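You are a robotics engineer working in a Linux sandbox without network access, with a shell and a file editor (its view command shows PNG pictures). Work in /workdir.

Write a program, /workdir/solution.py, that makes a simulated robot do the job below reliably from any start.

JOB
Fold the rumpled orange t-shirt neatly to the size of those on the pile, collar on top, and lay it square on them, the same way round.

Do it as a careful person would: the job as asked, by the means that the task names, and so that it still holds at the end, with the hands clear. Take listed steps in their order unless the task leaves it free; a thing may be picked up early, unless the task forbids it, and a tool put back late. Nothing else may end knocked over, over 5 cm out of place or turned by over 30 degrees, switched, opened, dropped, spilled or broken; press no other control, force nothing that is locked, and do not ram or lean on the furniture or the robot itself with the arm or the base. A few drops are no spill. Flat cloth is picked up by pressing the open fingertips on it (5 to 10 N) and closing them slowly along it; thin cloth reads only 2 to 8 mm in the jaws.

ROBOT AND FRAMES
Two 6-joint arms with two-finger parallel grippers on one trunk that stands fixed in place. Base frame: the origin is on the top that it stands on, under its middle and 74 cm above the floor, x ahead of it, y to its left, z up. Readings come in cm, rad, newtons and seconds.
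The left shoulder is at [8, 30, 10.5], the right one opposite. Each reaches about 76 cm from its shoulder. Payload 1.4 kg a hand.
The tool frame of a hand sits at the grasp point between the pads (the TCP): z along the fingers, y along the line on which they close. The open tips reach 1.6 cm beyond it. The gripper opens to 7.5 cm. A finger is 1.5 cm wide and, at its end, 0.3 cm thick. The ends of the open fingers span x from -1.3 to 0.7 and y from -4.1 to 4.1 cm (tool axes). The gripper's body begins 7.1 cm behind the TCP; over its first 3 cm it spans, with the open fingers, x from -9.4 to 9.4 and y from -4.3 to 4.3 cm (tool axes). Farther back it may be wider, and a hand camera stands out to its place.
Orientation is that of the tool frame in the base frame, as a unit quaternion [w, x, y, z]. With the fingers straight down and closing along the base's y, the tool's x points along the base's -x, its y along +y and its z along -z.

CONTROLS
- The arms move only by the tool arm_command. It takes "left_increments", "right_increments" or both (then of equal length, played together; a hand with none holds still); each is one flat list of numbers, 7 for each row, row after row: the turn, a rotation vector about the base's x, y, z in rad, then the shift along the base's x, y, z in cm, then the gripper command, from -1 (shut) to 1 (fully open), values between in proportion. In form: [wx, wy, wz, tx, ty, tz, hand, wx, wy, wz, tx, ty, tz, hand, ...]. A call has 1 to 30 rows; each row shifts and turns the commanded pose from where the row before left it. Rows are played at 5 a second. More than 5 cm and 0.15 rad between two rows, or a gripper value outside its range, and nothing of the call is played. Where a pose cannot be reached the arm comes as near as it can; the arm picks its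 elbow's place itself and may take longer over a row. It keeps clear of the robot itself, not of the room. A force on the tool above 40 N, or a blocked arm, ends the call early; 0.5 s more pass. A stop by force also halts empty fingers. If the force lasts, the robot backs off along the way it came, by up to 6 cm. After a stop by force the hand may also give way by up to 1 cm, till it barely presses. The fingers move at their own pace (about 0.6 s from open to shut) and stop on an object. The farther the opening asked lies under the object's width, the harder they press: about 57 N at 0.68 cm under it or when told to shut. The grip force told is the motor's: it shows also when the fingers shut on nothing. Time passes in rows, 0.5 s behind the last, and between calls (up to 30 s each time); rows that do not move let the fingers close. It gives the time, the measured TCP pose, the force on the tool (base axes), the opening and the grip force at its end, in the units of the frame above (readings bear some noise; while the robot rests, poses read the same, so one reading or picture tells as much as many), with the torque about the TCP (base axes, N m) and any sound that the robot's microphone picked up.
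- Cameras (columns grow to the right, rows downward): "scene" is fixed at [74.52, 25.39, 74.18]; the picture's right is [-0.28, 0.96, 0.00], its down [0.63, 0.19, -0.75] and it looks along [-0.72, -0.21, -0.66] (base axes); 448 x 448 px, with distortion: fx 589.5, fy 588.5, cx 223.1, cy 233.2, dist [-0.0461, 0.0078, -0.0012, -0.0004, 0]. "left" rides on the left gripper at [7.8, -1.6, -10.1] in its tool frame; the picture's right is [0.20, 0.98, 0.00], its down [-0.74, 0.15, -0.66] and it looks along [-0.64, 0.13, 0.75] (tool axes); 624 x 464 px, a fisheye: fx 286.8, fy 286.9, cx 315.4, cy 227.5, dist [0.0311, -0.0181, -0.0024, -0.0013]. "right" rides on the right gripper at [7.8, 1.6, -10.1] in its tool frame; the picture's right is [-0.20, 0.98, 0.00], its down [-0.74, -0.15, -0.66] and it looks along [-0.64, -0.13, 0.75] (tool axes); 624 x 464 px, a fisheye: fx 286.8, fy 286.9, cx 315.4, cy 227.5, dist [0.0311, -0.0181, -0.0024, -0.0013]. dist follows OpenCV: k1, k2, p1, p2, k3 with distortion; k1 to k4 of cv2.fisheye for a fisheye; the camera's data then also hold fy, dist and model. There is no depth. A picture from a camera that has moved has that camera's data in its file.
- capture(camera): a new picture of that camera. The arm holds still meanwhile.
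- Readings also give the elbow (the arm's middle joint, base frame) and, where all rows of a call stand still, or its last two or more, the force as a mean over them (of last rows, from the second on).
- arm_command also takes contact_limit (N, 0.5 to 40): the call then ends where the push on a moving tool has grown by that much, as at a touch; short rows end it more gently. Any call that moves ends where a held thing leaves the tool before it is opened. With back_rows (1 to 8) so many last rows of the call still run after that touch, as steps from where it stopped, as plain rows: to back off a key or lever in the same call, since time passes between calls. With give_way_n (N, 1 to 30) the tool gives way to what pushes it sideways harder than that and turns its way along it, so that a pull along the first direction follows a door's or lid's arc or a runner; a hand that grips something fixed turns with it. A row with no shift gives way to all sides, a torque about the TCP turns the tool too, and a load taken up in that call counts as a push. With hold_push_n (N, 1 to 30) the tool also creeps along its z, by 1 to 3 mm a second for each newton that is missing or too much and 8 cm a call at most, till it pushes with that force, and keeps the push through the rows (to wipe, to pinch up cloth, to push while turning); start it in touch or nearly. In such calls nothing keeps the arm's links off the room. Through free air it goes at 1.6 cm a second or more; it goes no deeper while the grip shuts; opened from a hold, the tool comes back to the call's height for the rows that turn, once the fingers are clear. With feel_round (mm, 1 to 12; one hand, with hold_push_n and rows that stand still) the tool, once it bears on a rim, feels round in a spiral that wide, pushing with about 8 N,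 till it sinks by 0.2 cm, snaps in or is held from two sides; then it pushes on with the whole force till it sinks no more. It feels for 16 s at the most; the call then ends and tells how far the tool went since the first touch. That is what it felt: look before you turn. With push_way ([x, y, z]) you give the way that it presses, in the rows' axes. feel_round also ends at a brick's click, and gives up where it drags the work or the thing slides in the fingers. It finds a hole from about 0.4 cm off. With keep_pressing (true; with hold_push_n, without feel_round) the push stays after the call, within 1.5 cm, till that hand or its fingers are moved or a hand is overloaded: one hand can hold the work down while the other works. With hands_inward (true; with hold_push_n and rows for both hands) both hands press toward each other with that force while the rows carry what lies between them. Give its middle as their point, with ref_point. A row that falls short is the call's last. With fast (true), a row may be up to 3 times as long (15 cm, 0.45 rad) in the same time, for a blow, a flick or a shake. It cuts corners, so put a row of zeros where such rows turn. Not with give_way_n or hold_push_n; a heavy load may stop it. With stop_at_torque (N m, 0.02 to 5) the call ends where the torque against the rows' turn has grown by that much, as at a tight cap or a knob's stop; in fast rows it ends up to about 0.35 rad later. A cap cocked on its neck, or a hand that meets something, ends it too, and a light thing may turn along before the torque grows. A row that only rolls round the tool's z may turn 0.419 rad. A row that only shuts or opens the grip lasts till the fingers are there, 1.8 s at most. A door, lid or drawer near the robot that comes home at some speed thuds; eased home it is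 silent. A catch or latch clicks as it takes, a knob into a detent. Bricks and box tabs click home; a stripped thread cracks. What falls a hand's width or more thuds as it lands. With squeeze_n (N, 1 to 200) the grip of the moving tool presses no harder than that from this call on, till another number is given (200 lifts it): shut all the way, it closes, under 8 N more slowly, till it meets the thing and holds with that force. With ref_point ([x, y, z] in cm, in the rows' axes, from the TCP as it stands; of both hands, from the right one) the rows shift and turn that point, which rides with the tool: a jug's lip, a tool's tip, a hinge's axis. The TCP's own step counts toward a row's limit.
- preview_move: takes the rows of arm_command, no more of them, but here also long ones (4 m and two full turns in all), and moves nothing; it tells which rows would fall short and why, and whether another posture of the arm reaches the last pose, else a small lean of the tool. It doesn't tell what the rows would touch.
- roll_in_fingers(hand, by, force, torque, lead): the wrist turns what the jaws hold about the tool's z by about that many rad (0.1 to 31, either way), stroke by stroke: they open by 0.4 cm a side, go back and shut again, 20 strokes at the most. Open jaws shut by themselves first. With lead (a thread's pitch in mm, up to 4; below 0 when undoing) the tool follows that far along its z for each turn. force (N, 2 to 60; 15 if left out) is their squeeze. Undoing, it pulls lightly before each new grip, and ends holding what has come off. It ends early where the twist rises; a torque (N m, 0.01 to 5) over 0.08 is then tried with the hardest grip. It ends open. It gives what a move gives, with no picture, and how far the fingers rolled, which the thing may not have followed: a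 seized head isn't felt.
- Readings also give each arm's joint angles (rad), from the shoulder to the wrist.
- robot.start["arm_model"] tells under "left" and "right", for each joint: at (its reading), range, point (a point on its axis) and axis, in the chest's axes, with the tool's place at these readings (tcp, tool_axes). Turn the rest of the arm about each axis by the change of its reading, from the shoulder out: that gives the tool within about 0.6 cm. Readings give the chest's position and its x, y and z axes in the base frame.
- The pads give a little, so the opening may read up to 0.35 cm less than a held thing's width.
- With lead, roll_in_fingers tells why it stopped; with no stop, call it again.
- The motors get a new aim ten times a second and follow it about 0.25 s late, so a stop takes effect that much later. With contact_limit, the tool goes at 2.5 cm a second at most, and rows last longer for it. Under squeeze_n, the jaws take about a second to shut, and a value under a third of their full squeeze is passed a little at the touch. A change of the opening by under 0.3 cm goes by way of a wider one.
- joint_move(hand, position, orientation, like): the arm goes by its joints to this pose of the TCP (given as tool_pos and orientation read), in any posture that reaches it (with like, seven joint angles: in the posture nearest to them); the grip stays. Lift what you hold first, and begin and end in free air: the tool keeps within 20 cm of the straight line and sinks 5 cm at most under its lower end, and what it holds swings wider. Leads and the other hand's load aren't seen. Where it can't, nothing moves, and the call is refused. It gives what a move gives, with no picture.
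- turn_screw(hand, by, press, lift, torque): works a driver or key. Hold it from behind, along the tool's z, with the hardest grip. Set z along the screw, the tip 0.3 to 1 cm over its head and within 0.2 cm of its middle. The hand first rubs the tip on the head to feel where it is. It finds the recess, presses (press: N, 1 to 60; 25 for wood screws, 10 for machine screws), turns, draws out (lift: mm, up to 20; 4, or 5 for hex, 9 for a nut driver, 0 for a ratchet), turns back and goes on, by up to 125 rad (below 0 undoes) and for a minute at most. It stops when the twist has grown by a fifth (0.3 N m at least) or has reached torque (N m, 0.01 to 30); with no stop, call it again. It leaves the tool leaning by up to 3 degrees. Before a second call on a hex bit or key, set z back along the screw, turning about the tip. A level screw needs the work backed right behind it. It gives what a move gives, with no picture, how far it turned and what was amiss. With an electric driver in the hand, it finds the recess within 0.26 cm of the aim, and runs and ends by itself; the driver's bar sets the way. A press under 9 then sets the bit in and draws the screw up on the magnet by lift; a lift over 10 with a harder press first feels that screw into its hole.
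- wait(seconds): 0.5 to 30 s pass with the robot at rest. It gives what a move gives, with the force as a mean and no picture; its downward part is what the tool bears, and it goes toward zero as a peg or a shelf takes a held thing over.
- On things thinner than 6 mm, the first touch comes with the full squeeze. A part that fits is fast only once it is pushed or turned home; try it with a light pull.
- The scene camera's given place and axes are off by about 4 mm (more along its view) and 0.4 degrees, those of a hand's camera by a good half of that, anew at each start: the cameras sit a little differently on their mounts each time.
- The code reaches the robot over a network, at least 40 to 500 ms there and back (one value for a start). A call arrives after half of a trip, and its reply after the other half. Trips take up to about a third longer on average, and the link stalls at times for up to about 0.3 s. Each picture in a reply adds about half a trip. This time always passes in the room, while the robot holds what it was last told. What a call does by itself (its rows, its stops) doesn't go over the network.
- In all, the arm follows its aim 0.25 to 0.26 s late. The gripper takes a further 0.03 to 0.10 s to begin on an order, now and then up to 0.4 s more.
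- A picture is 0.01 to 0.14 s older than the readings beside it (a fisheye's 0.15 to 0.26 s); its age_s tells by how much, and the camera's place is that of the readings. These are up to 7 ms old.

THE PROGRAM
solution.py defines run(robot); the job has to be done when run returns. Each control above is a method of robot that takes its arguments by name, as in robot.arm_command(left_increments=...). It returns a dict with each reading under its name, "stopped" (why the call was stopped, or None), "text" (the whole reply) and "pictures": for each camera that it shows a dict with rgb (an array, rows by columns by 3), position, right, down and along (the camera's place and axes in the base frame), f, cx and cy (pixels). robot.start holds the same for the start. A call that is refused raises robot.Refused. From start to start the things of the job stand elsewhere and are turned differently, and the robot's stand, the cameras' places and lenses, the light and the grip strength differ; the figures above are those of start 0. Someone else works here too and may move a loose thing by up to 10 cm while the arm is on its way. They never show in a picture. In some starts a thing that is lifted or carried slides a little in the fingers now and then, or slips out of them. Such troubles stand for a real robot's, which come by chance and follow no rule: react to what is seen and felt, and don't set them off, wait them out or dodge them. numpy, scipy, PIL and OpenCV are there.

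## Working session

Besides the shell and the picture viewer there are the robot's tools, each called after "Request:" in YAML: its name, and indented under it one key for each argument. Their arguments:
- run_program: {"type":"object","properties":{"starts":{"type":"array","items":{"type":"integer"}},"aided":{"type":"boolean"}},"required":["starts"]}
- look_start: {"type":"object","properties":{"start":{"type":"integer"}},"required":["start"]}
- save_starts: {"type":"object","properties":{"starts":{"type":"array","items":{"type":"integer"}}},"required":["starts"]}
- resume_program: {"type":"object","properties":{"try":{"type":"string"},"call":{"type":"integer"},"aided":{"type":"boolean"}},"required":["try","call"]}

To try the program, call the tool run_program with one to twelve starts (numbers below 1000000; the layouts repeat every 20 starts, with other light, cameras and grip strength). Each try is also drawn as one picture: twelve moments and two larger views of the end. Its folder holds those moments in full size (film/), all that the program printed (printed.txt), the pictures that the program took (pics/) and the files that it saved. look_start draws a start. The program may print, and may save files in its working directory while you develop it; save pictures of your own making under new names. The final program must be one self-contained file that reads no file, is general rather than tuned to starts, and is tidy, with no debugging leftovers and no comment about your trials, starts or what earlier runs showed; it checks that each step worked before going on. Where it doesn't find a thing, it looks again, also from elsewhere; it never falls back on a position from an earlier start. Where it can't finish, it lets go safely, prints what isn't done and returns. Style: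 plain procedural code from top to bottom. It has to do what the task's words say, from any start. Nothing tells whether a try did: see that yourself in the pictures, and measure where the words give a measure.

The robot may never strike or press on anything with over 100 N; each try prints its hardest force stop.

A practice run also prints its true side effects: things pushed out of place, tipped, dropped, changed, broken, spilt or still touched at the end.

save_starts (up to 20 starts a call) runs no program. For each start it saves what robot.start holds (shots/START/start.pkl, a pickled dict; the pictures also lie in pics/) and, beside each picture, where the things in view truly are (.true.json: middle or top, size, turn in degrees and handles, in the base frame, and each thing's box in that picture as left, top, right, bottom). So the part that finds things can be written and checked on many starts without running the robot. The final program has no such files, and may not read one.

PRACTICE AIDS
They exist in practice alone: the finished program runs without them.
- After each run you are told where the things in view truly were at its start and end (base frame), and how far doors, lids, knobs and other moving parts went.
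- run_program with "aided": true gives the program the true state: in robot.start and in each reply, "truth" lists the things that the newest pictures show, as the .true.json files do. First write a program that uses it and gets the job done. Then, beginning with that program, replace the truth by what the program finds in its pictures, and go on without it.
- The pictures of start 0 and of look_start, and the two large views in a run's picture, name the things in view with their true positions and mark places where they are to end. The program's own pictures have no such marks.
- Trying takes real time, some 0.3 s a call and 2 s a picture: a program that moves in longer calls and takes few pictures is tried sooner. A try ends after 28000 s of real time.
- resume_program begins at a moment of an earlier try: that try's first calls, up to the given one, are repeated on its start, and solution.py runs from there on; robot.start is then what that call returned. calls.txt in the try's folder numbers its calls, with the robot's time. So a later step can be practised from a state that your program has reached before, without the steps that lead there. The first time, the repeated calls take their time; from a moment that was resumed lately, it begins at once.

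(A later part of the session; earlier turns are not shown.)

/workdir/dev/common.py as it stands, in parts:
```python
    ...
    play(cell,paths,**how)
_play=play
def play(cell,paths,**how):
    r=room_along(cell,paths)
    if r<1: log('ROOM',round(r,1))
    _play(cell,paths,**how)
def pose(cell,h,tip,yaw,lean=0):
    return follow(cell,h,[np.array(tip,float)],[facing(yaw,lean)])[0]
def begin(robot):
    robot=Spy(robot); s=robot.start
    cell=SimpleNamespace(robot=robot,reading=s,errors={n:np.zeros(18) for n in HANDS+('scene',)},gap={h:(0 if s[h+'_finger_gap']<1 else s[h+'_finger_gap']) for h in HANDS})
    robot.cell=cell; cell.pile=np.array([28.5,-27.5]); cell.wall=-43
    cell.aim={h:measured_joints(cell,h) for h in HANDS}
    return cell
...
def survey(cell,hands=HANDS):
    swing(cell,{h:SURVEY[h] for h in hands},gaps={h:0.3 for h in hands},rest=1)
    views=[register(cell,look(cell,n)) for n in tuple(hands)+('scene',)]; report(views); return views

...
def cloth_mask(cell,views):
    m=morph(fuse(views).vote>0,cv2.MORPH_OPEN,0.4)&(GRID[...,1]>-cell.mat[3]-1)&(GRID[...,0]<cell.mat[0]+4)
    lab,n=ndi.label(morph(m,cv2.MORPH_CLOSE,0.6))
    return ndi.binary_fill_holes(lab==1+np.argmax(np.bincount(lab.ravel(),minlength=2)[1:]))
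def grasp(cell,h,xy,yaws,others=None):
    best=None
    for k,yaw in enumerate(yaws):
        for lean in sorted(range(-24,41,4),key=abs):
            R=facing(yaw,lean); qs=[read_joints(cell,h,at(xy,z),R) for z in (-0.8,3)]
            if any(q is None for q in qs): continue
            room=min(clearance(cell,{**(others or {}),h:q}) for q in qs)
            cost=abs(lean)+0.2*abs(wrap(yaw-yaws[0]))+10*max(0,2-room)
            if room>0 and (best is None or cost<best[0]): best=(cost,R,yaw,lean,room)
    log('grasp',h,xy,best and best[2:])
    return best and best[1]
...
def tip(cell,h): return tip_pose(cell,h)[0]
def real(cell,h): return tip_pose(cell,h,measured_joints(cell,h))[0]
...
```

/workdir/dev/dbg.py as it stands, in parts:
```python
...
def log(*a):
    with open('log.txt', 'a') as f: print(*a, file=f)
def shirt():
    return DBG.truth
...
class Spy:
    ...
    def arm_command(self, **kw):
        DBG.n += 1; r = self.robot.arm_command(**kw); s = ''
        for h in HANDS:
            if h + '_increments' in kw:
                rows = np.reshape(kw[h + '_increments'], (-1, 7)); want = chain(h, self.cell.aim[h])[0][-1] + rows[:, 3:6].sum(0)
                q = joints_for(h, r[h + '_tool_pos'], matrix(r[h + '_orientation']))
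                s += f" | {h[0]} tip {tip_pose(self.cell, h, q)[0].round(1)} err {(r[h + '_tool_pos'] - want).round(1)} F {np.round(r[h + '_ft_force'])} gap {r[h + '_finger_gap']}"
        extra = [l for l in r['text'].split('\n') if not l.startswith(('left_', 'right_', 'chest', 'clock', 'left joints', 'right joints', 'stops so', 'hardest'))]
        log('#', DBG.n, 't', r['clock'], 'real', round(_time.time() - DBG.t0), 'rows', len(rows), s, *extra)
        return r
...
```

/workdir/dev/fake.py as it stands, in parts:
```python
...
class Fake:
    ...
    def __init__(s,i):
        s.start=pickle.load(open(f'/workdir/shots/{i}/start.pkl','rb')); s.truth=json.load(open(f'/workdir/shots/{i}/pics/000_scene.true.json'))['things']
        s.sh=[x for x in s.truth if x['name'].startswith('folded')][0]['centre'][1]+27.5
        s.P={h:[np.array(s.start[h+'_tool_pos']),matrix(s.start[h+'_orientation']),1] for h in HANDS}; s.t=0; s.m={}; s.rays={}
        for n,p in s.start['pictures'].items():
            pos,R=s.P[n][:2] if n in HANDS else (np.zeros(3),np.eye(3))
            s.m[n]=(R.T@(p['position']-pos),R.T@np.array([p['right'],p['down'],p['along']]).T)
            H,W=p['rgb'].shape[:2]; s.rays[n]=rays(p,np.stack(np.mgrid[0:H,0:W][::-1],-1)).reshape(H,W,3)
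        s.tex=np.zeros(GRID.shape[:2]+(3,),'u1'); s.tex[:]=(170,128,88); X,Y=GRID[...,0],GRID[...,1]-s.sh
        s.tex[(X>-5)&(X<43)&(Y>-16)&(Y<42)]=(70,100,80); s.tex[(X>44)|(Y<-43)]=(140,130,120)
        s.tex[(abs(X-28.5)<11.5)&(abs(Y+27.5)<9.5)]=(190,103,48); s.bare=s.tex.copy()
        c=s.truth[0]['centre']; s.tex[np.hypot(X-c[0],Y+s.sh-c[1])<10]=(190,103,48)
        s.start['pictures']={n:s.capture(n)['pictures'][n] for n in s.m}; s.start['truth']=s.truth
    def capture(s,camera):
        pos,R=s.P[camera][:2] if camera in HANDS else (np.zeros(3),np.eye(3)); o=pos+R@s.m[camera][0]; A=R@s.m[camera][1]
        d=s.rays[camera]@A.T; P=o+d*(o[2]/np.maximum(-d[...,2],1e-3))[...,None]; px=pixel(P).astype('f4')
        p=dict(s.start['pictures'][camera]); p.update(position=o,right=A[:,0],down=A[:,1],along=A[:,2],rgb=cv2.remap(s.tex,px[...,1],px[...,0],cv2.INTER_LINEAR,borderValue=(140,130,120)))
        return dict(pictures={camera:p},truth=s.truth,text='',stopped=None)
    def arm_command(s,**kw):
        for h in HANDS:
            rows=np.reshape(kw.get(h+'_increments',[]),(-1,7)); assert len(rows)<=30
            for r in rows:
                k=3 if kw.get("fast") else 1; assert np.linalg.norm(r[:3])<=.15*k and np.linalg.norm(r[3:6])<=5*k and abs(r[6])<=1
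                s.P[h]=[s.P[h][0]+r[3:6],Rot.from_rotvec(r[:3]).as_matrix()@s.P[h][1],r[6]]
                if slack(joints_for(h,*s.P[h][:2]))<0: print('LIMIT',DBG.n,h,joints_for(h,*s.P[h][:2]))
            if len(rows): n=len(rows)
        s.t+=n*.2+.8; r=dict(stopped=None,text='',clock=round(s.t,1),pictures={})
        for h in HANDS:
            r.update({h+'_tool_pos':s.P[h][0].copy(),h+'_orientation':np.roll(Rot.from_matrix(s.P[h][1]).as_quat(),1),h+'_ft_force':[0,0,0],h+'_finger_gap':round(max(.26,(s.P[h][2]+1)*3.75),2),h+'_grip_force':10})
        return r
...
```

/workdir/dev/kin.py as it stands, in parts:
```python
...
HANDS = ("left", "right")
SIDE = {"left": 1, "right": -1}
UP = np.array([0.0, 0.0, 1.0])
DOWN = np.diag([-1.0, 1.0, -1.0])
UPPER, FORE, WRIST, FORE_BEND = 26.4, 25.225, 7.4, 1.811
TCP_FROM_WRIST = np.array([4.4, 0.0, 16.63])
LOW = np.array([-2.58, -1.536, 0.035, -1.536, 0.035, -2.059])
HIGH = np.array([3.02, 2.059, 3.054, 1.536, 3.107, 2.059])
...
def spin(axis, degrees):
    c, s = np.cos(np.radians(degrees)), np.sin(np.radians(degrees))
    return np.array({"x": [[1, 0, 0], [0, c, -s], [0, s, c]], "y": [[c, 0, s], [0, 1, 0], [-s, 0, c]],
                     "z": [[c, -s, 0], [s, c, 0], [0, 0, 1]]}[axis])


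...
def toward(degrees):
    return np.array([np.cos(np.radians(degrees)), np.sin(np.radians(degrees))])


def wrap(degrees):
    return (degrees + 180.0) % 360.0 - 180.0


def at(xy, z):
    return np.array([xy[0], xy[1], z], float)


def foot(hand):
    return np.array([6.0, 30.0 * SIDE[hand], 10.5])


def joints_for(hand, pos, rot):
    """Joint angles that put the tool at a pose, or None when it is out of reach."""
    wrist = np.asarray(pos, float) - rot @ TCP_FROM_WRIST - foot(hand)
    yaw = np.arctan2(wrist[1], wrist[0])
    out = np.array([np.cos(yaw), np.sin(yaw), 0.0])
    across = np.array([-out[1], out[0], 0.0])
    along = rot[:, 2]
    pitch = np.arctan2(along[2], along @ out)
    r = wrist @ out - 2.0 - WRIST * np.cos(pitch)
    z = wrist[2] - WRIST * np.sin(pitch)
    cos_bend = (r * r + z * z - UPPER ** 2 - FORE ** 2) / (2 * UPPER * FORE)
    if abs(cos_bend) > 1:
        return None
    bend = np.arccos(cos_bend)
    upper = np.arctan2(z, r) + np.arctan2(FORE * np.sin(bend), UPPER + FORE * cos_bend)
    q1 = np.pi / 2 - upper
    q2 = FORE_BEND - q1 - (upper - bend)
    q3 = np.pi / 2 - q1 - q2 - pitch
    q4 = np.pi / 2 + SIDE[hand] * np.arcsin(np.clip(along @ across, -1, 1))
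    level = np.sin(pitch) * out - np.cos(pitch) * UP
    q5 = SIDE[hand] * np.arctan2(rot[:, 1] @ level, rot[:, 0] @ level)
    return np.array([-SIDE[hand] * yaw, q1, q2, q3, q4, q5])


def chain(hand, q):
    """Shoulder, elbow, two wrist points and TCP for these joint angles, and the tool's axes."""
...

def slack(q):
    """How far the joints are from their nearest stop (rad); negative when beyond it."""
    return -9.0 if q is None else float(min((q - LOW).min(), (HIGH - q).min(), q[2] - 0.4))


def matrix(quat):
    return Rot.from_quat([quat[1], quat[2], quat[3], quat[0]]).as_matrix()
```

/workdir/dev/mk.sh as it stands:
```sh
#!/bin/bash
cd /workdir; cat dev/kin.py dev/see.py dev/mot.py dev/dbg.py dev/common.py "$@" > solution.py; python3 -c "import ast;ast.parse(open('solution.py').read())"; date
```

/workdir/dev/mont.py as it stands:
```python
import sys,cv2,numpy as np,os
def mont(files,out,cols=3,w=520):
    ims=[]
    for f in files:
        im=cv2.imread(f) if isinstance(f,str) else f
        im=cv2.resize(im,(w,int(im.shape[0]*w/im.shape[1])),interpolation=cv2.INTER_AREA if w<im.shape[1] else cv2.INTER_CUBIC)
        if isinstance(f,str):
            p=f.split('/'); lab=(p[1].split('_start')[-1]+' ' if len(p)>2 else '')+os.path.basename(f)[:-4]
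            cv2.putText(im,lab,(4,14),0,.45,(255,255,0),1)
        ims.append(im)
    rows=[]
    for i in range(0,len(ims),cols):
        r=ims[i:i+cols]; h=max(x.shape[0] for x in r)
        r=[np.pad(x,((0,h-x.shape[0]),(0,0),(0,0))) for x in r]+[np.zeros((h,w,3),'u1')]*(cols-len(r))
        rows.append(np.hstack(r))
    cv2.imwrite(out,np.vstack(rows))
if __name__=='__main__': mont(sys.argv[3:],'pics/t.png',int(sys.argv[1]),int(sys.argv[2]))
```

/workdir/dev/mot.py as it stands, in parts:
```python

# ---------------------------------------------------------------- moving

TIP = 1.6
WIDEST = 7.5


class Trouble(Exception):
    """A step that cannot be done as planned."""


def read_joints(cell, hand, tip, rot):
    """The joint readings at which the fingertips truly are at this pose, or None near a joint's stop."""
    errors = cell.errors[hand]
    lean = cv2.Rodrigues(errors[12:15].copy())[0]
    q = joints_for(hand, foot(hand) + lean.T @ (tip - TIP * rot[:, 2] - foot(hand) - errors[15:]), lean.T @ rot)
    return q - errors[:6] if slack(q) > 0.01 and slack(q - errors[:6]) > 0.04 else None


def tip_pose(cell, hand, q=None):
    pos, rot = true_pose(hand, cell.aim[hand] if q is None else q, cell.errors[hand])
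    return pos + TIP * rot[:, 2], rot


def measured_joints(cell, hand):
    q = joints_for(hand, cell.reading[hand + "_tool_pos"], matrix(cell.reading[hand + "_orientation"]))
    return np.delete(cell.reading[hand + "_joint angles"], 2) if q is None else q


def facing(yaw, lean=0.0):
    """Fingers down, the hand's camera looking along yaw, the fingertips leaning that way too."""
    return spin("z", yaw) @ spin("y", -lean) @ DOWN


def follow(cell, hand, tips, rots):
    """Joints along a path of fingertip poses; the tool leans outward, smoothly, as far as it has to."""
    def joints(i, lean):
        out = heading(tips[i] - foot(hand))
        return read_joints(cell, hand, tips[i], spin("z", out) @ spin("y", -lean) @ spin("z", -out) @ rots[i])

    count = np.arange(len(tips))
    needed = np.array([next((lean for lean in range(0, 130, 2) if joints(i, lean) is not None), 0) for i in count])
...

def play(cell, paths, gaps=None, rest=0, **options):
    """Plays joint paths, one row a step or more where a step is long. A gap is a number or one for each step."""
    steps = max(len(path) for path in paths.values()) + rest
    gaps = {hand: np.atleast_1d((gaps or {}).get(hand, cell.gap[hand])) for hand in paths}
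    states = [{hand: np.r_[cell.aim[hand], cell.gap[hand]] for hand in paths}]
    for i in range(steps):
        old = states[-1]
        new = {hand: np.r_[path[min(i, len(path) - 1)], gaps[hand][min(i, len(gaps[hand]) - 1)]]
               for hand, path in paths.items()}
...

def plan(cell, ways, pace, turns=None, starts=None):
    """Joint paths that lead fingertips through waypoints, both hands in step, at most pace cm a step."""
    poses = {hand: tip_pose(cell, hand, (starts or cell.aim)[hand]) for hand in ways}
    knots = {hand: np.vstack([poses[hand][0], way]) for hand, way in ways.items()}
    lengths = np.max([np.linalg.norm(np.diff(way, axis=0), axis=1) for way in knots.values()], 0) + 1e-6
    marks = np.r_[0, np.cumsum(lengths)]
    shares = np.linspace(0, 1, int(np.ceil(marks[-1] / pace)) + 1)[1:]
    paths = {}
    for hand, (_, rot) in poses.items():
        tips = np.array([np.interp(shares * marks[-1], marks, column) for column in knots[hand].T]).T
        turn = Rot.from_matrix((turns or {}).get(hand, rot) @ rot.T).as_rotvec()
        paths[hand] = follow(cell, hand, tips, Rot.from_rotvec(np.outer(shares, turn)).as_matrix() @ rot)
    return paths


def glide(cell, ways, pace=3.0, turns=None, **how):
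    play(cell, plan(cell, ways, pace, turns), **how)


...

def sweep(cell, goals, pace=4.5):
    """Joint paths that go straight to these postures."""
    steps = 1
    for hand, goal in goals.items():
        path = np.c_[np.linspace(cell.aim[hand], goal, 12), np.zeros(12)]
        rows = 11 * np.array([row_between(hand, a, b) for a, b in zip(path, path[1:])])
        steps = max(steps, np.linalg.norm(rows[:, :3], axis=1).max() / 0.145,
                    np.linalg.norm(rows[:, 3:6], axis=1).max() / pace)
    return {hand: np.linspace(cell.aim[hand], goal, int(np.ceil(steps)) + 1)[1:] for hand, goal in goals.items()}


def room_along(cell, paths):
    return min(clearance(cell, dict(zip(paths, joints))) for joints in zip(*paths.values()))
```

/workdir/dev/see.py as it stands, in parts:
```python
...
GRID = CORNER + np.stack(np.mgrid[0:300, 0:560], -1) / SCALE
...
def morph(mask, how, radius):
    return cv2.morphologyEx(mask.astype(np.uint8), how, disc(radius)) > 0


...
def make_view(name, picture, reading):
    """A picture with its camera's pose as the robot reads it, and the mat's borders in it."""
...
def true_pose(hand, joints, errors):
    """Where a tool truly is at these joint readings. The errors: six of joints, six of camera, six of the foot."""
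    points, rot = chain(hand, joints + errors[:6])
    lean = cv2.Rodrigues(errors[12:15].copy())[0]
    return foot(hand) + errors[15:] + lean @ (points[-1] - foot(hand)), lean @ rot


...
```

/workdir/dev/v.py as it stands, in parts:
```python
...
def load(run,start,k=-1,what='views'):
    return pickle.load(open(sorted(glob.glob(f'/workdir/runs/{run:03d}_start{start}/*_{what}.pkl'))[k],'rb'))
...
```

```bash
cd /workdir; cp dev/mot.py dev/mot1.py; cp dev/common.py dev/common1.py; python3 - <<'E'
s=open('dev/kin.py').read()
s=s.replace('''    """Joint angles that put the tool at a pose, or None when it is out of reach."""''','''    """Joint angles that put the tool at a pose; out of reach, the elbow's angle lies beyond its stop."""''')
s=s.replace('''    if abs(cos_bend) > 1:
        return None
    bend = np.arccos(cos_bend)
    upper = np.arctan2(z, r) + np.arctan2(FORE * np.sin(bend), UPPER + FORE * cos_bend)
''','''    bend = np.arccos(np.clip(cos_bend, -1, 0.99)) - 5 * max(cos_bend - 0.99, 0)
    upper = np.arctan2(z, r) + np.arctan2(FORE * np.sin(bend), UPPER + FORE * np.cos(bend))
''')
s=s.replace("LOW = np.array([-2.58, -1.536, 0.035,","LOW = np.array([-2.58, -1.536, 0.4,")
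a=s.index('def slack'); b=s.index('def matrix')
s=s[:a]+s[b:]
open('dev/kin.py','w').write(s)
s=open('dev/mot1.py').read()
play=s[s.index('def play'):s.index('def plan')]
sweep=s[s.index('def sweep'):s.index('def room_along')]
open('dev/mot.py','w').write('''

# ---------------------------------------------------------------- moving

TIP = 1.6
WIDEST = 7.5
LOOSE, LEVEL = (0.7, 1.0, 1.0), (0.7, 1.0, 12.0)
BALL_SIZES = np.array([5.5, 6.2, 4.5, 3.7, 3.7, 5.3, 3.5, 3.5, 3.5, 4.2, 3.5, 3.7, 3.5, 3.7, 2.5, 1.7, 2.0])
HAND_BALLS = np.array([[-4.4, 0, -11.5], [-4.4, 0, -8], [-1.5, 0, -4.5], [0, 0, -1], [7.8, -1.6, -10.6]])
REST = {"left": np.array([-0.3, -0.1, 1.4, 1.42, 1.57, 0.5]), "right": np.array([0.0, -0.1, 1.4, 1.42, 1.57, 0.5])}


class Trouble(Exception):
    """A step that cannot be done as planned."""


def facing(yaw, lean, bank):
    """Fingers down and the hand's camera looking along yaw; the fingertips lean that way and bank to its left."""
    return spin("z", yaw) @ spin("y", -lean) @ spin("x", bank) @ DOWN


def posture(cell, hand, tip, angles):
    """The joint readings at which the fingertips truly are at this place, facing by these angles."""
    errors, rot = cell.errors[hand], facing(*angles)
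    lean = cv2.Rodrigues(errors[12:15].copy())[0]
    pos = foot(hand) + lean.T @ (tip - TIP * rot[:, 2] - foot(hand) - errors[15:])
    return joints_for(hand, pos, lean.T @ rot) - errors[:6]


def tip_pose(cell, hand, q):
    pos, rot = true_pose(hand, q, cell.errors[hand])
    return pos + TIP * rot[:, 2], Rot.from_matrix(rot @ DOWN).as_euler("ZYX", degrees=True) * [1, -1, 1]


def measured_joints(cell, hand):
    return joints_for(hand, cell.reading[hand + "_tool_pos"], matrix(cell.reading[hand + "_orientation"]))


def aimed_tip(cell, hand):
    return tip_pose(cell, hand, cell.aim[hand])[0]


def true_tip(cell, hand):
    return tip_pose(cell, hand, measured_joints(cell, hand))[0]


def balls(hand, q):
    """Middles of the balls that cover an arm, from its foot to its camera."""
    (shoulder, elbow, wrist, knuckle, tcp), rot = chain(hand, q)
    raised = np.cross([wrist - elbow, knuckle - wrist], [SIDE[hand] * np.sin(q[0]), np.cos(q[0]), 0])
    quarters = np.arange(1, 5)[:, None] / 4
    return np.vstack([foot(hand) - 5 * UP, shoulder, shoulder + quarters * (elbow - shoulder),
                      elbow + quarters * (wrist - elbow) + 0.16 * (1 - quarters) * raised[0],
                      knuckle, knuckle + 0.95 * raised[1], tcp + (HAND_BALLS * [1, SIDE[hand], 1]) @ rot.T])


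def rooms(cell, joints):
    """The room (cm) that arms in these postures leave to all around them, and their joints' way to the stops."""
    arms, size = {hand: balls(hand, joints.get(hand, cell.aim[hand])) for hand in HANDS}, BALL_SIZES
    room = [(np.linalg.norm(arms["left"][:, None] - arms["right"], axis=2) - size[:, None] - size).min(1)]
    for hand, q in joints.items():
        arm = arms[hand]
        off_pile = np.maximum(abs(arm - at(cell.pile, 0)) - [12, 10, 2], 0)
        room += [(np.linalg.norm(arm[10:, None] - arm[:5], axis=2) - size[10:, None] - size[:5]).min(1),
                 np.hypot(arm[:, 0], arm[:, 1]) - size - np.interp(arm[:, 2], [9, 17], [5, 1.5]),
                 (np.minimum(arm[:, 2], np.linalg.norm(off_pile, axis=1) - 3) - size)[[9, 12, 13, 16]],
                 arm[2:, 1] - size[2:] - cell.wall, 15 * (q - LOW - 0.03), 15 * (HIGH - 0.03 - q)]
    return np.concatenate(room)


def room_along(cell, paths):
    return min(rooms(cell, dict(zip(paths, joints))).min() for joints in zip(*paths.values()))


def arrange(cell, tips, wishes, guess, firmness):
    """Angles near the wished ones at which the hands reach these places with room to spare; joints; the cost."""
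    def joints(angles):
        return {hand: posture(cell, hand, tips[hand], own) for hand, own in zip(tips, angles.reshape(-1, 3))}

    def misses(angles):
        return np.r_[((angles.reshape(-1, 3) - wishes) * firmness).ravel() / 30,
                     2 * np.maximum(1.5 - rooms(cell, joints(angles)), 0)]

    best = least_squares(misses, np.ravel(guess) + 360.0, method="lm", ftol=1e-3, xtol=1e-4, max_nfev=250)
    return best.x.reshape(-1, 3) - 360, joints(best.x), best.cost


def plan(cell, ways, pace, ends, firmness):
    """Joint paths that lead fingertips through waypoints in step, while the hands turn toward their end angles."""
    places, first = zip(*(tip_pose(cell, hand, cell.aim[hand]) for hand in ways))
    knots = np.array([np.vstack([place, way]) for place, way in zip(places, ways.values())])
    marks = np.r_[0, np.cumsum(np.linalg.norm(np.diff(knots, axis=1), axis=2).max(0) + 1e-6)]
    turn = wrap(np.array([ends.get(hand, own) for hand, own in zip(ways, first)]) - first)
    steps = int(np.ceil(marks[-1] / pace - 1e-3))
    angles, paths = np.array(first), {hand: [] for hand in ways}
    for share in np.linspace(0, 1, steps + 1)[1:]:
        tips = {hand: np.array([np.interp(share * marks[-1], marks, column) for column in way.T])
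                for hand, way in zip(ways, knots)}
        angles, joints, _ = arrange(cell, tips, first + share * turn, angles + turn / steps, firmness)
        for hand in ways:
            paths[hand].append(joints[hand])
    return paths


'''+sweep+play+'''def glide(cell, ways, pace=3.0, ends=None, firmness=LOOSE, **how):
    play(cell, plan(cell, ways, pace, ends or {}, firmness), **how)


def swing(cell, goals, **how):
    """Takes empty hands to postures, by way of their resting places where the straight way is not clear."""
    least = min(rooms(cell, goals).min(), rooms(cell, {hand: cell.aim[hand] for hand in goals}).min(), 0.3)
    if room_along(cell, sweep(cell, goals)) < least - 0.3:
        play(cell, sweep(cell, {hand: REST[hand] for hand in goals}))
    play(cell, sweep(cell, goals), **how)


def look(cell, name):
    return make_view(name, cell.robot.capture(camera=name)["pictures"][name], cell.reading)
''')
s=open('dev/dbg.py').read()
open('dev/dbg.py','w').write(s.replace("s += f\" | {h[0]} tip {tip_pose(self.cell, h, q)[0].round(1)} err","s += f\" | {h[0]} tip {tip_pose(self.cell, h, q)[0].round(1)} {tip_pose(self.cell, h, q)[1].round().astype(int)} err").replace("F {np.round(r[h + '_ft_force'])}","F {np.round(r[h + '_ft_force']).astype(int)}"))
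s=open('dev/fake.py').read()
s=s.replace("if slack(joints_for(h,*s.P[h][:2]))<0: print","q=joints_for(h,*s.P[h][:2])\n                if (q<LOW).any() or (q>HIGH).any(): print")
open('dev/fake.py','w').write(s)
s=open('dev/common1.py').read()
a=s.index('HOME='); b=s.index('_play=play'); s=s[:a]+s[b:]
s=s.replace("    if r<1: log('ROOM',round(r,1))","    if r<0.7: log('ROOM',round(r,1),[(int(x.argmin()),float(x.min().round(1))) for x in (rooms(cell,dict(zip(paths,j))) for j in zip(*paths.values())) if x.min()<.7][:8])")
s=s.replace("follow(cell,h,[np.array(tip,float)],[facing(yaw,lean)])[0]","arrange(cell,{h:np.array(tip,float)},[[yaw,lean,0]],[[yaw,lean,0]],LOOSE)[1][h]")
s=s[:s.index('def grasp')]+'''tip=aimed_tip; real=true_tip
def pinch(cell,spots,gap=3.5,press=0.8,over=8,firm=LEVEL):
    hands=list(spots); W=np.array([spots[h][1] for h in hands],float)
    A,_,cost=arrange(cell,{h:at(spots[h][0],0) for h in hands},W,W,firm); log('pinch',A.round(),round(cost,2))
    swing(cell,arrange(cell,{h:at(spots[h][0],over) for h in hands},A,A,LOOSE)[1],gaps={h:gap for h in hands})
    zs=[over-3,3,1.5,0.5,-press/2,-press,-press]+[-press+0.06*k for k in range(1,5)]
    J=[arrange(cell,{h:at(spots[h][0],z) for h in hands},A,A,LOOSE)[1] if z>2 else {h:posture(cell,h,at(spots[h][0],z),a) for h,a in zip(hands,A)} for z in zs]
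    try: play(cell,{h:[j[h] for j in J] for h in hands},gaps={h:np.r_[[gap]*7,np.linspace(gap,0,5)[1:]] for h in hands})
    except Trouble: play(cell,{h:[J[-1][h]]*2 for h in hands},gaps={h:0 for h in hands})
    return dict(zip(hands,A))
def let_go(cell,hands,gap=3.5,up=8,away=(0,0)):
    glide(cell,{h:[tip(cell,h)+[0,0,.3]] for h in hands},pace=.1,gaps={h:np.linspace(0,gap,4)[1:] for h in hands},firmness=(9,9,9))
    glide(cell,{h:[tip(cell,h)+at(away,.7),tip(cell,h)+at(away,up)] for h in hands},pace=2)
def stretch(cell):
    span=lambda:np.linalg.norm(real(cell,'left')-real(cell,'right'))
    for k in range(9):
        glide(cell,{h:[tip(cell,h)+[0,2*SIDE[h],0]] for h in HANDS})
        lag=np.linalg.norm(tip(cell,'left')-tip(cell,'right'))-span(); log('span',span(),lag)
        if lag>2.3 or span()>56: break
    return span()-(lag-1)
'''
open('dev/common.py','w').write(s)
E
cat runs/008_start4/calls.txt | tail -12 | cut -c1-100; tail -1 runs/008_start4/log.txt; grep -v cap runs/008_start8/log.txt | tail -5 | cut -c1-200; grep -v cap runs/008_start12/log.txt | tail -5 | cut -c1-200
```

```text
47 109.7 s arm_command
48 110.8 s arm_command
49 111.8 s arm_command
50 112.2 s capture
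51 116.0 s arm_command
52 118.0 s arm_command
53 119.2 s arm_command
54 120.8 s arm_command
55 125.7 s arm_command
56 126.0 s capture
57 126.4 s capture
58 126.9 s capture
# 58 cap scene {'centre': [32.7, 9.8, -0.5], 'corners': [[46.2, 33.1, 0.6], [19.5, 30.4, 0.4], [12.0, -5.5, 0.6], [41.5, -9.8, 0.2]], 'top_z': 2.8, 'own_corners': [[22.3, 28.2, 2.3], [46.2, 33.1, 0.6], [48.1, 3.5, -12.3], [13.1, -6.1, 0.7]], 'lies_open': 0.84, 'neck': [36.0, -9.2, 0.2]}
# 54 t 90.4 real 550 rows 14  | l tip [30.8 28.1  4.7] err [ 0.8 -0.8 -0.4] F [ 5. -1. -0.] gap 0.26 | r tip [30.7 -5.9  5.1] err [0.6 0.7 0.1] F [3. 4. 2.] gap 0.22
# 55 t 92.2 real 562 rows 6  | l tip [22.3 27.6  2. ] err [ 0.3 -0.4 -0. ] F [ 2. -1.  1.] gap 0.26 | r tip [14.6 -5.7  2. ] err [ 0.5  0.8 -0. ] F [3. 5. 2.] gap 0.22
# 56 t 93.2 real 569 rows 2  | l tip [22.1 27.8  2.1] err [ 0.1 -0.2 -0.2] F [ 2.  0. -1.] gap 3.48 | r tip [14.  -6.5  2.2] err [ 0.1  0.1 -0.1] F [ 1.  2. -0.] gap 3.52
# 57 t 94.7 real 576 rows 4  | l tip [21.8 27.9 10.9] err [-0.2 -0.1 -0.4] F [-2.  1. -2.] gap 3.48 | r tip [13.9 -6.9 10.8] err [-0.1 -0.2 -0.5] F [-0. -2. -4.] gap 3.52
# 58 t 99.1 real 579 rows 19  | l tip [29.7 17.8 38.7] err [ 0.2  0.  -0.5] F [-1. -2. -2.] gap 0.33 | r tip [21.4 -8.5 40.7] err [ 0.2  0.2 -0.3] F [-1.  1. -2.] gap 0.24
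# 51 t 100.5 real 598 rows 14  | l tip [30.9 28.   4.9] err [ 0.9 -0.6 -0.1] F [ 4. -2.  1.] gap 0.22 | r tip [31.  -5.3  4.8] err [ 0.9  1.2 -0.2] F [2. 5. 1.] gap 0.22
# 52 t 102.3 real 609 rows 6  | l tip [22.1 27.3  2.1] err [ 0.2 -0.5  0.1] F [ 3. -1.  1.] gap 0.22 | r tip [14.6 -5.2  1.9] err [ 0.6  1.2 -0.1] F [3. 5. 1.] gap 0.22
# 53 t 103.4 real 615 rows 2  | l tip [22.  27.6  2.2] err [ 0.1 -0.2 -0.1] F [-1.  1.  0.] gap 3.55 | r tip [14.2 -6.3  2.1] err [ 0.2  0.3 -0.2] F [ 2.  2. -1.] gap 3.51
# 54 t 104.8 real 621 rows 4  | l tip [21.7 27.6 10.9] err [-0.2 -0.2 -0.4] F [-1.  2. -3.] gap 3.55 | r tip [13.9 -6.6 11. ] err [-0.  -0.1 -0.3] F [-0. -2. -3.] gap 3.51
# 55 t 109.3 real 625 rows 19  | l tip [29.6 17.7 38.4] err [ 0.2 -0.1 -0.2] F [-0. -2. -4.] gap 0.3 | r tip [22.2 -9.1 39.9] err [ 0.4  0.  -0.1] F [-0.  2. -2.] gap 0.26
```

```bash
cd /workdir; for s in 4 0; do grep -A1 'cap scene' runs/008_start$s/log.txt | tail -7 | sed 's/.centre.*own_corners//' | cut -c1-260; done; ls runs/008_start4/film; python3 dev/mont.py 2 760 runs/008_start4/film/0[89]* runs/008_start4/film/10* runs/008_start0/film/09*
```

```text
# 42 cap scene {': [[42.2, -8.7, 1.3], [44.9, 22.3, 0.8], [25.9, 29.5, 0.4], [13.6, -15.6, 0.2]], 'lies_open': 0.7, 'neck': [27.1, 5.9, 0.2]}
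grasp right [ 14.56 -14.08] (np.int64(30), 0, np.float64(3.1526368900689725))
--
# 50 cap scene {': [[53.0, 28.2, 44.8], [53.4, 33.3, 14.4], [53.7, 6.0, 2.4], [53.7, -8.0, 41.6]], 'lies_open': 0.12, 'neck': [54.6, -6.8, 24.3]}
# 51 t 116.0 real 618 rows 14  | l tip [31.  28.7  4.7] err [ 0.9 -0.5 -0.4] F [ 6. -1. -0.] gap 0.25 | r tip [30.9 -6.1  5. ] err [0.9 1.3 0.1] F [5. 7. 1.] gap 0.22
--
# 58 cap scene {': [[22.3, 28.2, 2.3], [46.2, 33.1, 0.6], [48.1, 3.5, -12.3], [13.1, -6.1, 0.7]], 'lies_open': 0.84, 'neck': [36.0, -9.2, 0.2]}
# 42 cap scene {': [[41.2, -12.4, 1.3], [46.8, 17.3, -2.1], [21.6, 30.8, 0.2], [12.8, -13.8, 0.1]], 'lies_open': 0.72, 'neck': [23.6, 8.8, 0.2]}
grasp right [ 13.58 -12.18] (np.int64(30), 0, np.float64(3.317563393878591))
--
# 49 cap scene {': [[52.9, 27.1, 44.2], [54.2, 33.0, 14.7], [52.0, 4.5, 0.9], [52.7, -6.7, 42.1]], 'lies_open': 0.12, 'neck': [56.9, 4.3, 24.4]}
# 50 t 94.6 real 572 rows 14  | l tip [30.8 27.4  5. ] err [ 0.7 -0.4 -0.1] F [ 4. -1. -0.] gap 0.33 | r tip [30.8 -4.5  5. ] err [ 0.7  1.  -0. ] F [-0.  0. -1.] gap 0.23
--
# 57 cap scene {': [[14.7, 28.7, 1.6], [44.7, 32.0, 1.3], [47.8, 2.7, -12.1], [12.7, -5.3, 1.3]], 'lies_open': 0.77, 'neck': [36.3, -0.3, 1.2]}
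00_0s.png
01_14s.png
02_24s.png
03_39s.png
04_47s.png
05_54s.png
06_72s.png
07_84s.png
08_103s.png
09_112s.png
10_126s.png
11_127s.png
```

View /workdir/pics/t.png

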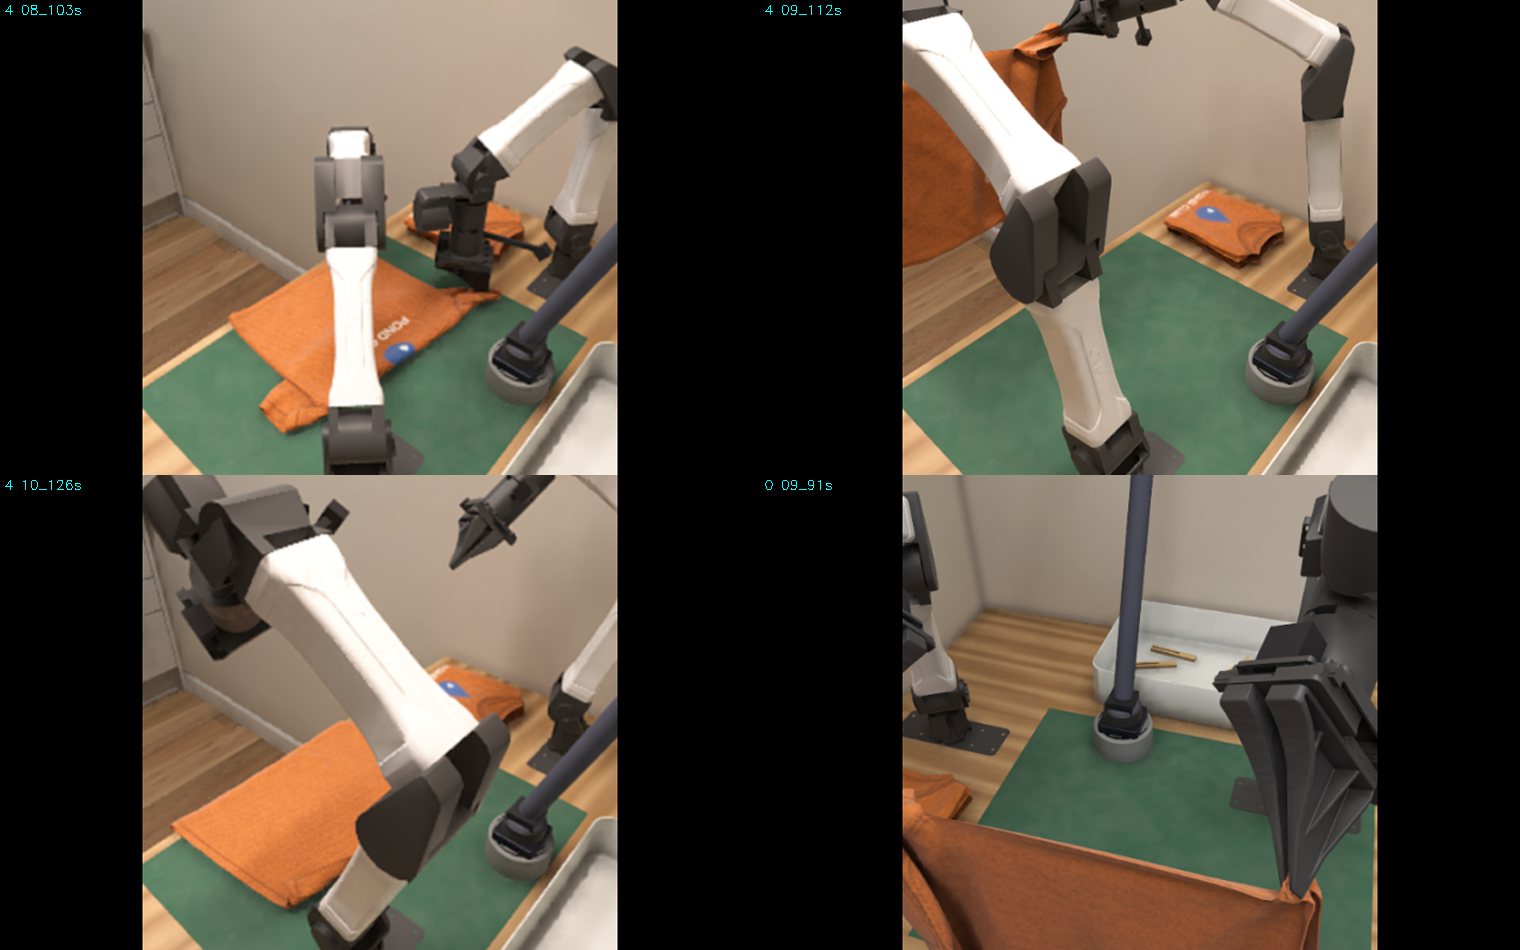

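```bash
cd /workdir; cat > dev/emb.py <<'E'
import sys,pickle,glob,numpy as np
out='\nCAL=['
for d in sys.argv[1:]:
    e,m=pickle.load(open(glob.glob(f'runs/{d}/*_cal.pkl')[0],'rb'))
    import json; p=json.load(open(f'runs/{d}/pics/000_scene.json'))['position']
    out+=repr((p,{k:v.round(5).tolist() for k,v in e.items()},m.round(3).tolist()))+','
out+=''']
def recall(cell):
    p=cell.robot.capture(camera='scene')['pictures']['scene']['position']
    _,e,m=min(CAL,key=lambda c:np.linalg.norm(np.array(c[0])-p))
    cell.errors={k:np.array(v) for k,v in e.items()}; cell.mat=np.array(m); cell.pile=np.array([28.5,-cell.mat[3]-11.5]); cell.wall=-cell.mat[3]-27
'''
open('dev/calib.py','w').write(out)
E
python3 dev/emb.py 008_start8
cat > dev/e6.py <<'E'

def oc(): return np.array(shirt()['own_corners'])
def box(cell,views):
    m=morph(cloth_mask(cell,views),cv2.MORPH_OPEN,1.5); P=GRID[m]
    ang=min(np.arange(-30,30,.5),key=lambda a:np.ptp(P@toward(a))*np.ptp(P@toward(a+90)))
    u,v=toward(ang),toward(ang+90); a,l=P@u,P@v
    log('box',ang,a.min(),a.max(),l.min(),l.max()); return u,v,a.min(),a.max(),l.min(),l.max()
def arc(p,q,top,end):
    t=np.linspace(0,np.pi,13)[1:]
    return [at(p+(q-p)*(0.5*s/np.pi+0.25*(1-np.cos(s))),top*np.sin(s)+end*s/np.pi) for s in t]
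def flap1(cell,ps,ph):
    y0=-cell.mat[3]
    pinch(cell,{'left':(ph,(-90,0,0)),'right':(ps,(90,0,0))})
    d=np.linalg.norm(real(cell,'left')-real(cell,'right'))+.5; Y={'right':y0+2.5,'left':y0+2.5+d}
    glide(cell,{h:[tip(cell,h)+[0,0,8],[46,Y[h],26],[54,Y[h],35]] for h in HANDS},pace=3.5,ends={'left':(-90,0,45),'right':(90,0,-45)},rest=3)
    look(cell,'scene')
    glide(cell,{h:[[54,Y[h],18],[47,Y[h],7],[25,Y[h],3]] for h in HANDS},pace=3.5,ends={'left':(-90,0,25),'right':(90,0,-25)})
    glide(cell,{'left':[[15,Y['left']-.3,1]],'right':[[13,Y['right']+.3,1]]},pace=2,ends={'left':(-90,0,10),'right':(90,0,-25)})
    let_go(cell,HANDS,gap=2.5)
def flap2(cell,xf):
    c=oc(); s=c[2+np.argmax(c[2:,0]),:2]; hc=c[np.argmax(c[:2,0]),:2]
    ps=np.array([min(s[0]-2,42.8),s[1]+.5]); ph=hc+[-1,-1.5]
    pinch(cell,{'left':(ph,(-90,0,0)),'right':(ps,(90,0,0))})
    P={h:real(cell,h)[:2] for h in HANDS}
    glide(cell,{h:arc(p,np.array([2*xf[h]-p[0],p[1]]),0.75*(p[0]-xf[h]),1.0) for h,p in P.items()},pace=2,ends={'left':(-90,0,35),'right':(90,0,-35)})
    let_go(cell,HANDS,gap=2.5,away=(-2,0))
def half(cell,views):
    u,v,a0,a1,l0,l1=box(cell,views)
    P={'left':(a0+3.5)*u+(l1-1.5)*v,'right':(a1-3.5)*u+(l1-1.5)*v}
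    pinch(cell,{'left':(P['left'],(-90,0,0)),'right':(P['right'],(70,30,0))})
    L=l1-l0-5
    glide(cell,{h:arc(p,p-L*v,15,1.5) for h,p in P.items()},pace=2.5,ends={'left':(-90,0,0),'right':(90,30,0)})
    let_go(cell,HANDS,gap=3)
def transfer(cell,views):
    u,v,a0,a1,l0,l1=box(cell,views)
    P={'right':(a0+3)*u+(l0+3)*v,'left':(a1-3)*u+(l0+3)*v}
    pinch(cell,{'left':(P['left'],(-160,0,0)),'right':(P['right'],(-20,0,0))},gap=5,press=1.0)
    c=(P['left']+P['right'])/2; r=np.linalg.norm(P['left']-c)
    glide(cell,{h:[at(p+2*v,8),at(p+12*v,24)] for h,p in P.items()},pace=2.5)
    look(cell,'scene')
    c=c+12*v; e=cell.pile+[11,0]
    glide(cell,{h:[at(c+(e-c)*s+SIDE[h]*r*toward(90*s),24+min(4,12*s)) for s in np.linspace(0,1,9)[1:]] for h in HANDS},pace=2,ends={'left':(-75,60,0),'right':(70,0,-20)},rest=3)
    look(cell,'scene')
    glide(cell,{h:[at(cell.pile+[x,SIDE[h]*r],z) for x,z in ((10,22),(2,12),(-8.5,6.5))] for h in HANDS},pace=2,ends={'left':(-80,25,0),'right':(80,0,0)})
    let_go(cell,HANDS,gap=3)
def run(robot):
    cell=begin(robot); recall(cell)
    flap1(cell,np.array([42.6,-8.3]),np.array([42.6,29.2]))
    survey(cell)
    flap2(cell,{'left':33,'right':32})
    half(cell,survey(cell))
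    transfer(cell,survey(cell))
    survey(cell)
E
cat > dev/f6.py <<'E'
_oc=oc
oc=lambda:np.array([[39.5,26,0],[20,26,0],[46,-4,0],[26,-4,0]])
_B=[(14,33,-16.5,26),(14,33,-16.5,5)]
box=lambda cell,views:(toward(0),toward(90),*_B.pop(0))
E
dev/mk.sh dev/calib.py dev/e6.py dev/f6.py; time python3 dev/fake.py 8 2>&1 | tail -5; grep -v cap /tmp/dry/log.txt | sed 's/err[^|]*gap/gap/g; s/real [0-9]*//' | cut -c1-200
```

```text
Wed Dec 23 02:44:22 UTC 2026
LIMIT 51 left [ 1.16  1.03  0.5   1.56  0.93 -1.88]
LIMIT 51 left [ 1.13  1.05  0.53  1.55  0.81 -1.84]
LIMIT 51 right [ 0.99  0.87  2.44 -4.84  2.55 -0.04]
LIMIT 51 right [ 0.33  0.34  2.03  1.54  2.   -0.38]
8 ok 188 s 56 calls
pinch [[-450. -360. -360.]
 [-270. -360. -360.]] 0.0
# 2 t 4.2  rows 17  | l tip [42.6 29.2  8. ] [-128  -84  -13] gap 3.5 | r tip [42.6 -8.3  8. ] [ 35  10 -40] gap 3.5 
ROOM 0.6 [(98, 0.6)]
# 3 t 11.0  rows 30  | l tip [42.6 29.2  4.2] [-90   0   0] gap 3.5 | r tip [36.8 -7.3  2.9] [-18 -27  16] gap 3.5 
# 4 t 16.4  rows 23  | l tip [42.6 29.2 -0.6] [-90   0   0] gap 0.26 | r tip [42.6 -8.3 -0.6] [90  0  0] gap 0.26 
# 5 t 20.8  rows 18  | l tip [54.  24.7 35. ] [-91   0  48] gap 0.26 | r tip [ 54.  -13.3  35. ] [ 95  -1 -54] gap 0.26 
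# 7 t 24.6  rows 15  | l tip [25.  24.7  3. ] [-90   0  25] gap 0.26 | r tip [ 25.  -13.3   3. ] [ 90   0 -25] gap 0.26 
# 8 t 26.8  rows 7  | l tip [15.  24.4  1. ] [-100   -2   -2] gap 0.26 | r tip [ 13. -13.   1.] [ 85  -8 -23] gap 0.26 
# 9 t 28.2  rows 3  | l tip [15.  24.4  1.3] [-100   -3   -2] gap 2.5 | r tip [ 13.  -13.    1.3] [ 85  -8 -23] gap 2.5 
ROOM -1.5 [(69, 0.4), (69, -0.5), (69, -1.3), (69, -1.5)]
# 10 t 31.4  rows 12  | l tip [15.  24.4  9.3] [-130  -35  -20] gap 2.5 | r tip [ 13.  -13.    9.3] [ 75 -10 -33] gap 2.5 
ROOM -1.4 [(69, -1.4), (69, -1.3), (69, -1.2), (69, -1.1), (69, -1.0), (69, -0.9), (69, -0.8), (69, -0.7)]
# 11 t 38.2  rows 30  | l tip [29.5 17.8 39.2] [ 69 -16 -51] gap 0.3 | r tip [21.1 -8.6 41. ] [-38 -16  55] gap 0.3 
pinch [[-450. -360. -360.]
 [-418.  -39. -360.]] 63.85
# 15 t 43.0  rows 20  | l tip [38.5 24.5  8. ] [-56  68 -25] gap 3.5 | r tip [42.8 -3.5  8. ] [-73 -81   1] gap 3.5 
ROOM -0.2 [(98, 0.1), (98, -0.2), (98, 0.6), (98, 0.2), (98, 0.2), (98, 0.2), (98, 0.3), (98, 0.3)]
# 16 t 49.8  rows 30  | l tip [36.4 28.   1.2] [-148  -34  -40] gap 3.5 | r tip [42.4 -3.2  2.5] [-99 -49 -31] gap 3.5 
# 17 t 54.0  rows 17  | l tip [38.5 24.5 -0.6] [-90   0   0] gap 0.26 | r tip [42.8 -3.5 -0.6] [-58 -39   0] gap 0.26 
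ROOM -0.1 [(98, -0.1)]
# 18 t 60.8  rows 30  | l tip [30.4 24.5  4.1] [-94   4  24] gap 0.26 | r tip [26.9 -3.5  7.3] [ 51  -1 -21] gap 0.26 
# 19 t 63.2  rows 8  | l tip [27.5 24.5  1. ] [-90   0  35] gap 0.26 | r tip [21.2 -3.5  1. ] [ 90   0 -35] gap 0.26 
# 20 t 64.6  rows 3  | l tip [27.5 24.5  1.3] [-90   0  35] gap 2.5 | r tip [21.2 -3.5  1.3] [ 90   0 -35] gap 2.5 
# 21 t 66.4  rows 5  | l tip [25.5 24.5  9.3] [-90   0  35] gap 2.5 | r tip [19.2 -3.5  9.3] [ 90   0 -35] gap 2.5 
# 22 t 72.0  rows 24  | l tip [29.5 17.8 39.2] [ 69 -16 -51] gap 0.3 | r tip [21.1 -8.6 41. ] [-38 -16  55] gap 0.3 
pinch [[-456. -350. -360.]
 [-270. -315. -360.]] 0.3
# 26 t 74.4  rows 8  | l tip [33.3 36.7 24.2] [ 48  23 -13] gap 0.3 | r tip [ 34.3 -27.4  24.6] [-33  22  17] gap 0.3 
ROOM 0.2 [(69, 0.7), (69, 0.7), (69, 0.6), (69, 0.6), (69, 0.6), (69, 0.5), (69, 0.5), (20, 0.2)]
# 27 t 80.6  rows 27  | l tip [17.5 24.5  8. ] [170 -57 -49] gap 3.5 | r tip [29.5 24.5  8. ] [ 78  37 -47] gap 3.5 
ROOM 0.5 [(69, 0.5), (99, 0.7), (99, 0.7)]
# 28 t 86.6  rows 26  | l tip [17.5 24.5 -0.6] [-96  10   0] gap 0.26 | r tip [29.5 24.5 -0.6] [90 45  0] gap 0.26 
ROOM -0.4 [(43, 0.5), (69, 0.7), (69, 0.4), (64, -0.1), (64, -0.4), (64, 0.3), (14, -0.0), (64, 0.7)]
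# 29 t 93.4  rows 30  | l tip [17.2 13.1 11.9] [ 22 -70 -72] gap 0.26 | r tip [29.5 13.4 13.5] [104  -2 -54] gap 0.26 
# 30 t 99.0  rows 24  | l tip [ 17.5 -13.    1.5] [ -5 -29 -62] gap 0.26 | r tip [ 29.5 -13.    1.5] [ 67  11 -33] gap 0.26 
ROOM -23.1 [(118, -23.1), (118, -23.0), (118, -23.0)]
# 31 t 105.8  rows 30  | l tip [ 23.3 -20.8  14.7] [ -28   33 -122] gap 0.68 | r tip [45.9  1.6 37. ] [-45   4 179] gap 0.68 
# 32 t 109.8  rows 16  | l tip [ 16.2 -11.5   2.3] [ -20   71 -139] gap 3.0 | r tip [ 27.  -14.    2.4] [ -47   69 -132] gap 3.0 
ROOM -25.8 [(118, -25.5), (118, -25.7), (118, -25.7), (118, -25.8)]
# 33 t 113.2  rows 13  | l tip [14.9 -9.6 11. ] [ 37  46 151] gap 3.0 | r tip [ 27.  -14.   10.4] [ -43   25 -106] gap 3.0 
ROOM -23.9 [(118, -23.9), (118, -22.0), (118, -20.1), (118, -18.2), (118, -16.4), (118, -14.5), (118, -12.6), (118, -10.7)]
# 34 t 120.0  rows 30  | l tip [46.4  9.3 49. ] [ 52  -8 -80] gap 0.3 | r tip [39.4 -1.3 52.1] [-40  -1  88] gap 0.3 
# 35 t 122.4  rows 8  | l tip [29.5 17.8 39.2] [ 69 -16 -51] gap 0.3 | r tip [21.1 -8.6 41. ] [-38 -16  55] gap 0.3 
pinch [[-1470.  -310.  -366.]
 [-1465.   343.  -355.]] 861.28
ROOM 0.6 [(98, 0.6)]
# 39 t 126.8  rows 18  | l tip [ 30.  -13.5   8. ] [-69  29 -38] gap 5.0 | r tip [ 17.  -13.5   8. ] [-139  -39  -60] gap 5.0 
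ROOM -1.7 [(98, 0.5), (98, 0.3), (11, 0.5), (98, -0.2), (98, -1.2), (98, -1.7), (98, -1.7), (98, -1.7)]
# 40 t 133.6  rows 30  | l tip [ 30.  -13.5  -1. ] [-30  50  -6] gap 5.0 | r tip [ 17.  -13.5  -1. ] [-25 -17   5] gap 5.0 
# 41 t 135.4  rows 5  | l tip [ 30.  -13.5  -0.8] [-30  50  -6] gap 0.26 | r tip [ 17.  -13.5  -0.8] [-25 -17   5] gap 0.26 
ROOM -0.1 [(43, 0.6), (43, 0.4), (43, 0.6), (43, 0.6), (43, 0.6), (119, 0.4), (119, 0.5), (64, -0.1)]
# 42 t 142.2  rows 30  | l tip [29.4 -8.2 13.1] [-32 -20 -79] gap 0.26 | r tip [17.1 -8.4 12.8] [-149  -70  -71] gap 0.26 
# 43 t 149.0  rows 30  | l tip [30.  -2.7 22. ] [-15 -65 -76] gap 0.26 | r tip [17.  -2.7 22. ] [ 25  54 -13] gap 0.26 
# 44 t 150.0  rows 1  | l tip [30.  -1.5 24. ] [-13 -65 -76] gap 0.26 | r tip [17.  -1.5 24. ] [ 28  55 -13] gap 0.26 
ROOM -0.6 [(64, -0.6), (124, 0.6), (114, 0.4)]
# 46 t 156.8  rows 30  | l tip [ 40.3 -13.8  29.6] [ 89  89 153] gap 0.26 | r tip [ 28.6 -21.3  28. ] [ 54  31 -21] gap 0.26 
# 47 t 160.8  rows 16  | l tip [ 39.5 -20.8  28. ] [159  22  78] gap 0.26 | r tip [ 39.5 -33.8  28. ] [ 73   9 -28] gap 0.26 
ROOM 0.1 [(125, 0.7), (125, 0.5), (125, 0.4), (125, 0.5), (125, 0.3), (125, 0.5), (125, 0.3), (125, 0.2)]
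# 49 t 167.6  rows 30  | l tip [ 31.5 -20.8  13.2] [ 74  87 161] gap 0.26 | r tip [ 31.5 -33.8  13.2] [ 53 -62 -79] gap 0.26 
# 50 t 173.0  rows 23  | l tip [ 20.  -20.8   6.5] [-96  41 -19] gap 0.26 | r tip [ 20.  -33.8   6.5] [ 76 -43 -37] gap 0.26 
ROOM -5.8 [(98, -5.8), (11, -2.3), (44, -1.1)]
# 51 t 178.6  rows 24  | l tip [ 20.  -20.8   6.8] [-113   84  -31] gap 3.0 | r tip [ 20.  -33.8   6.8] [ 76 -43 -36] gap 3.0 
# 52 t 182.8  rows 17  | l tip [ 20.  -20.8  14.8] [-62  35 -68] gap 3.0 | r tip [ 20.  -33.8  14.8] [ 65  -4 -26] gap 3.0 
# 53 t 187.6  rows 20  | l tip [29.5 17.8 39.2] [ 69 -16 -51] gap 0.3 | r tip [21.1 -8.6 41. ] [-38 -16  55] gap 0.3 
real	0m13.784s
user	0m11.936s
sys	0m0.239s
```

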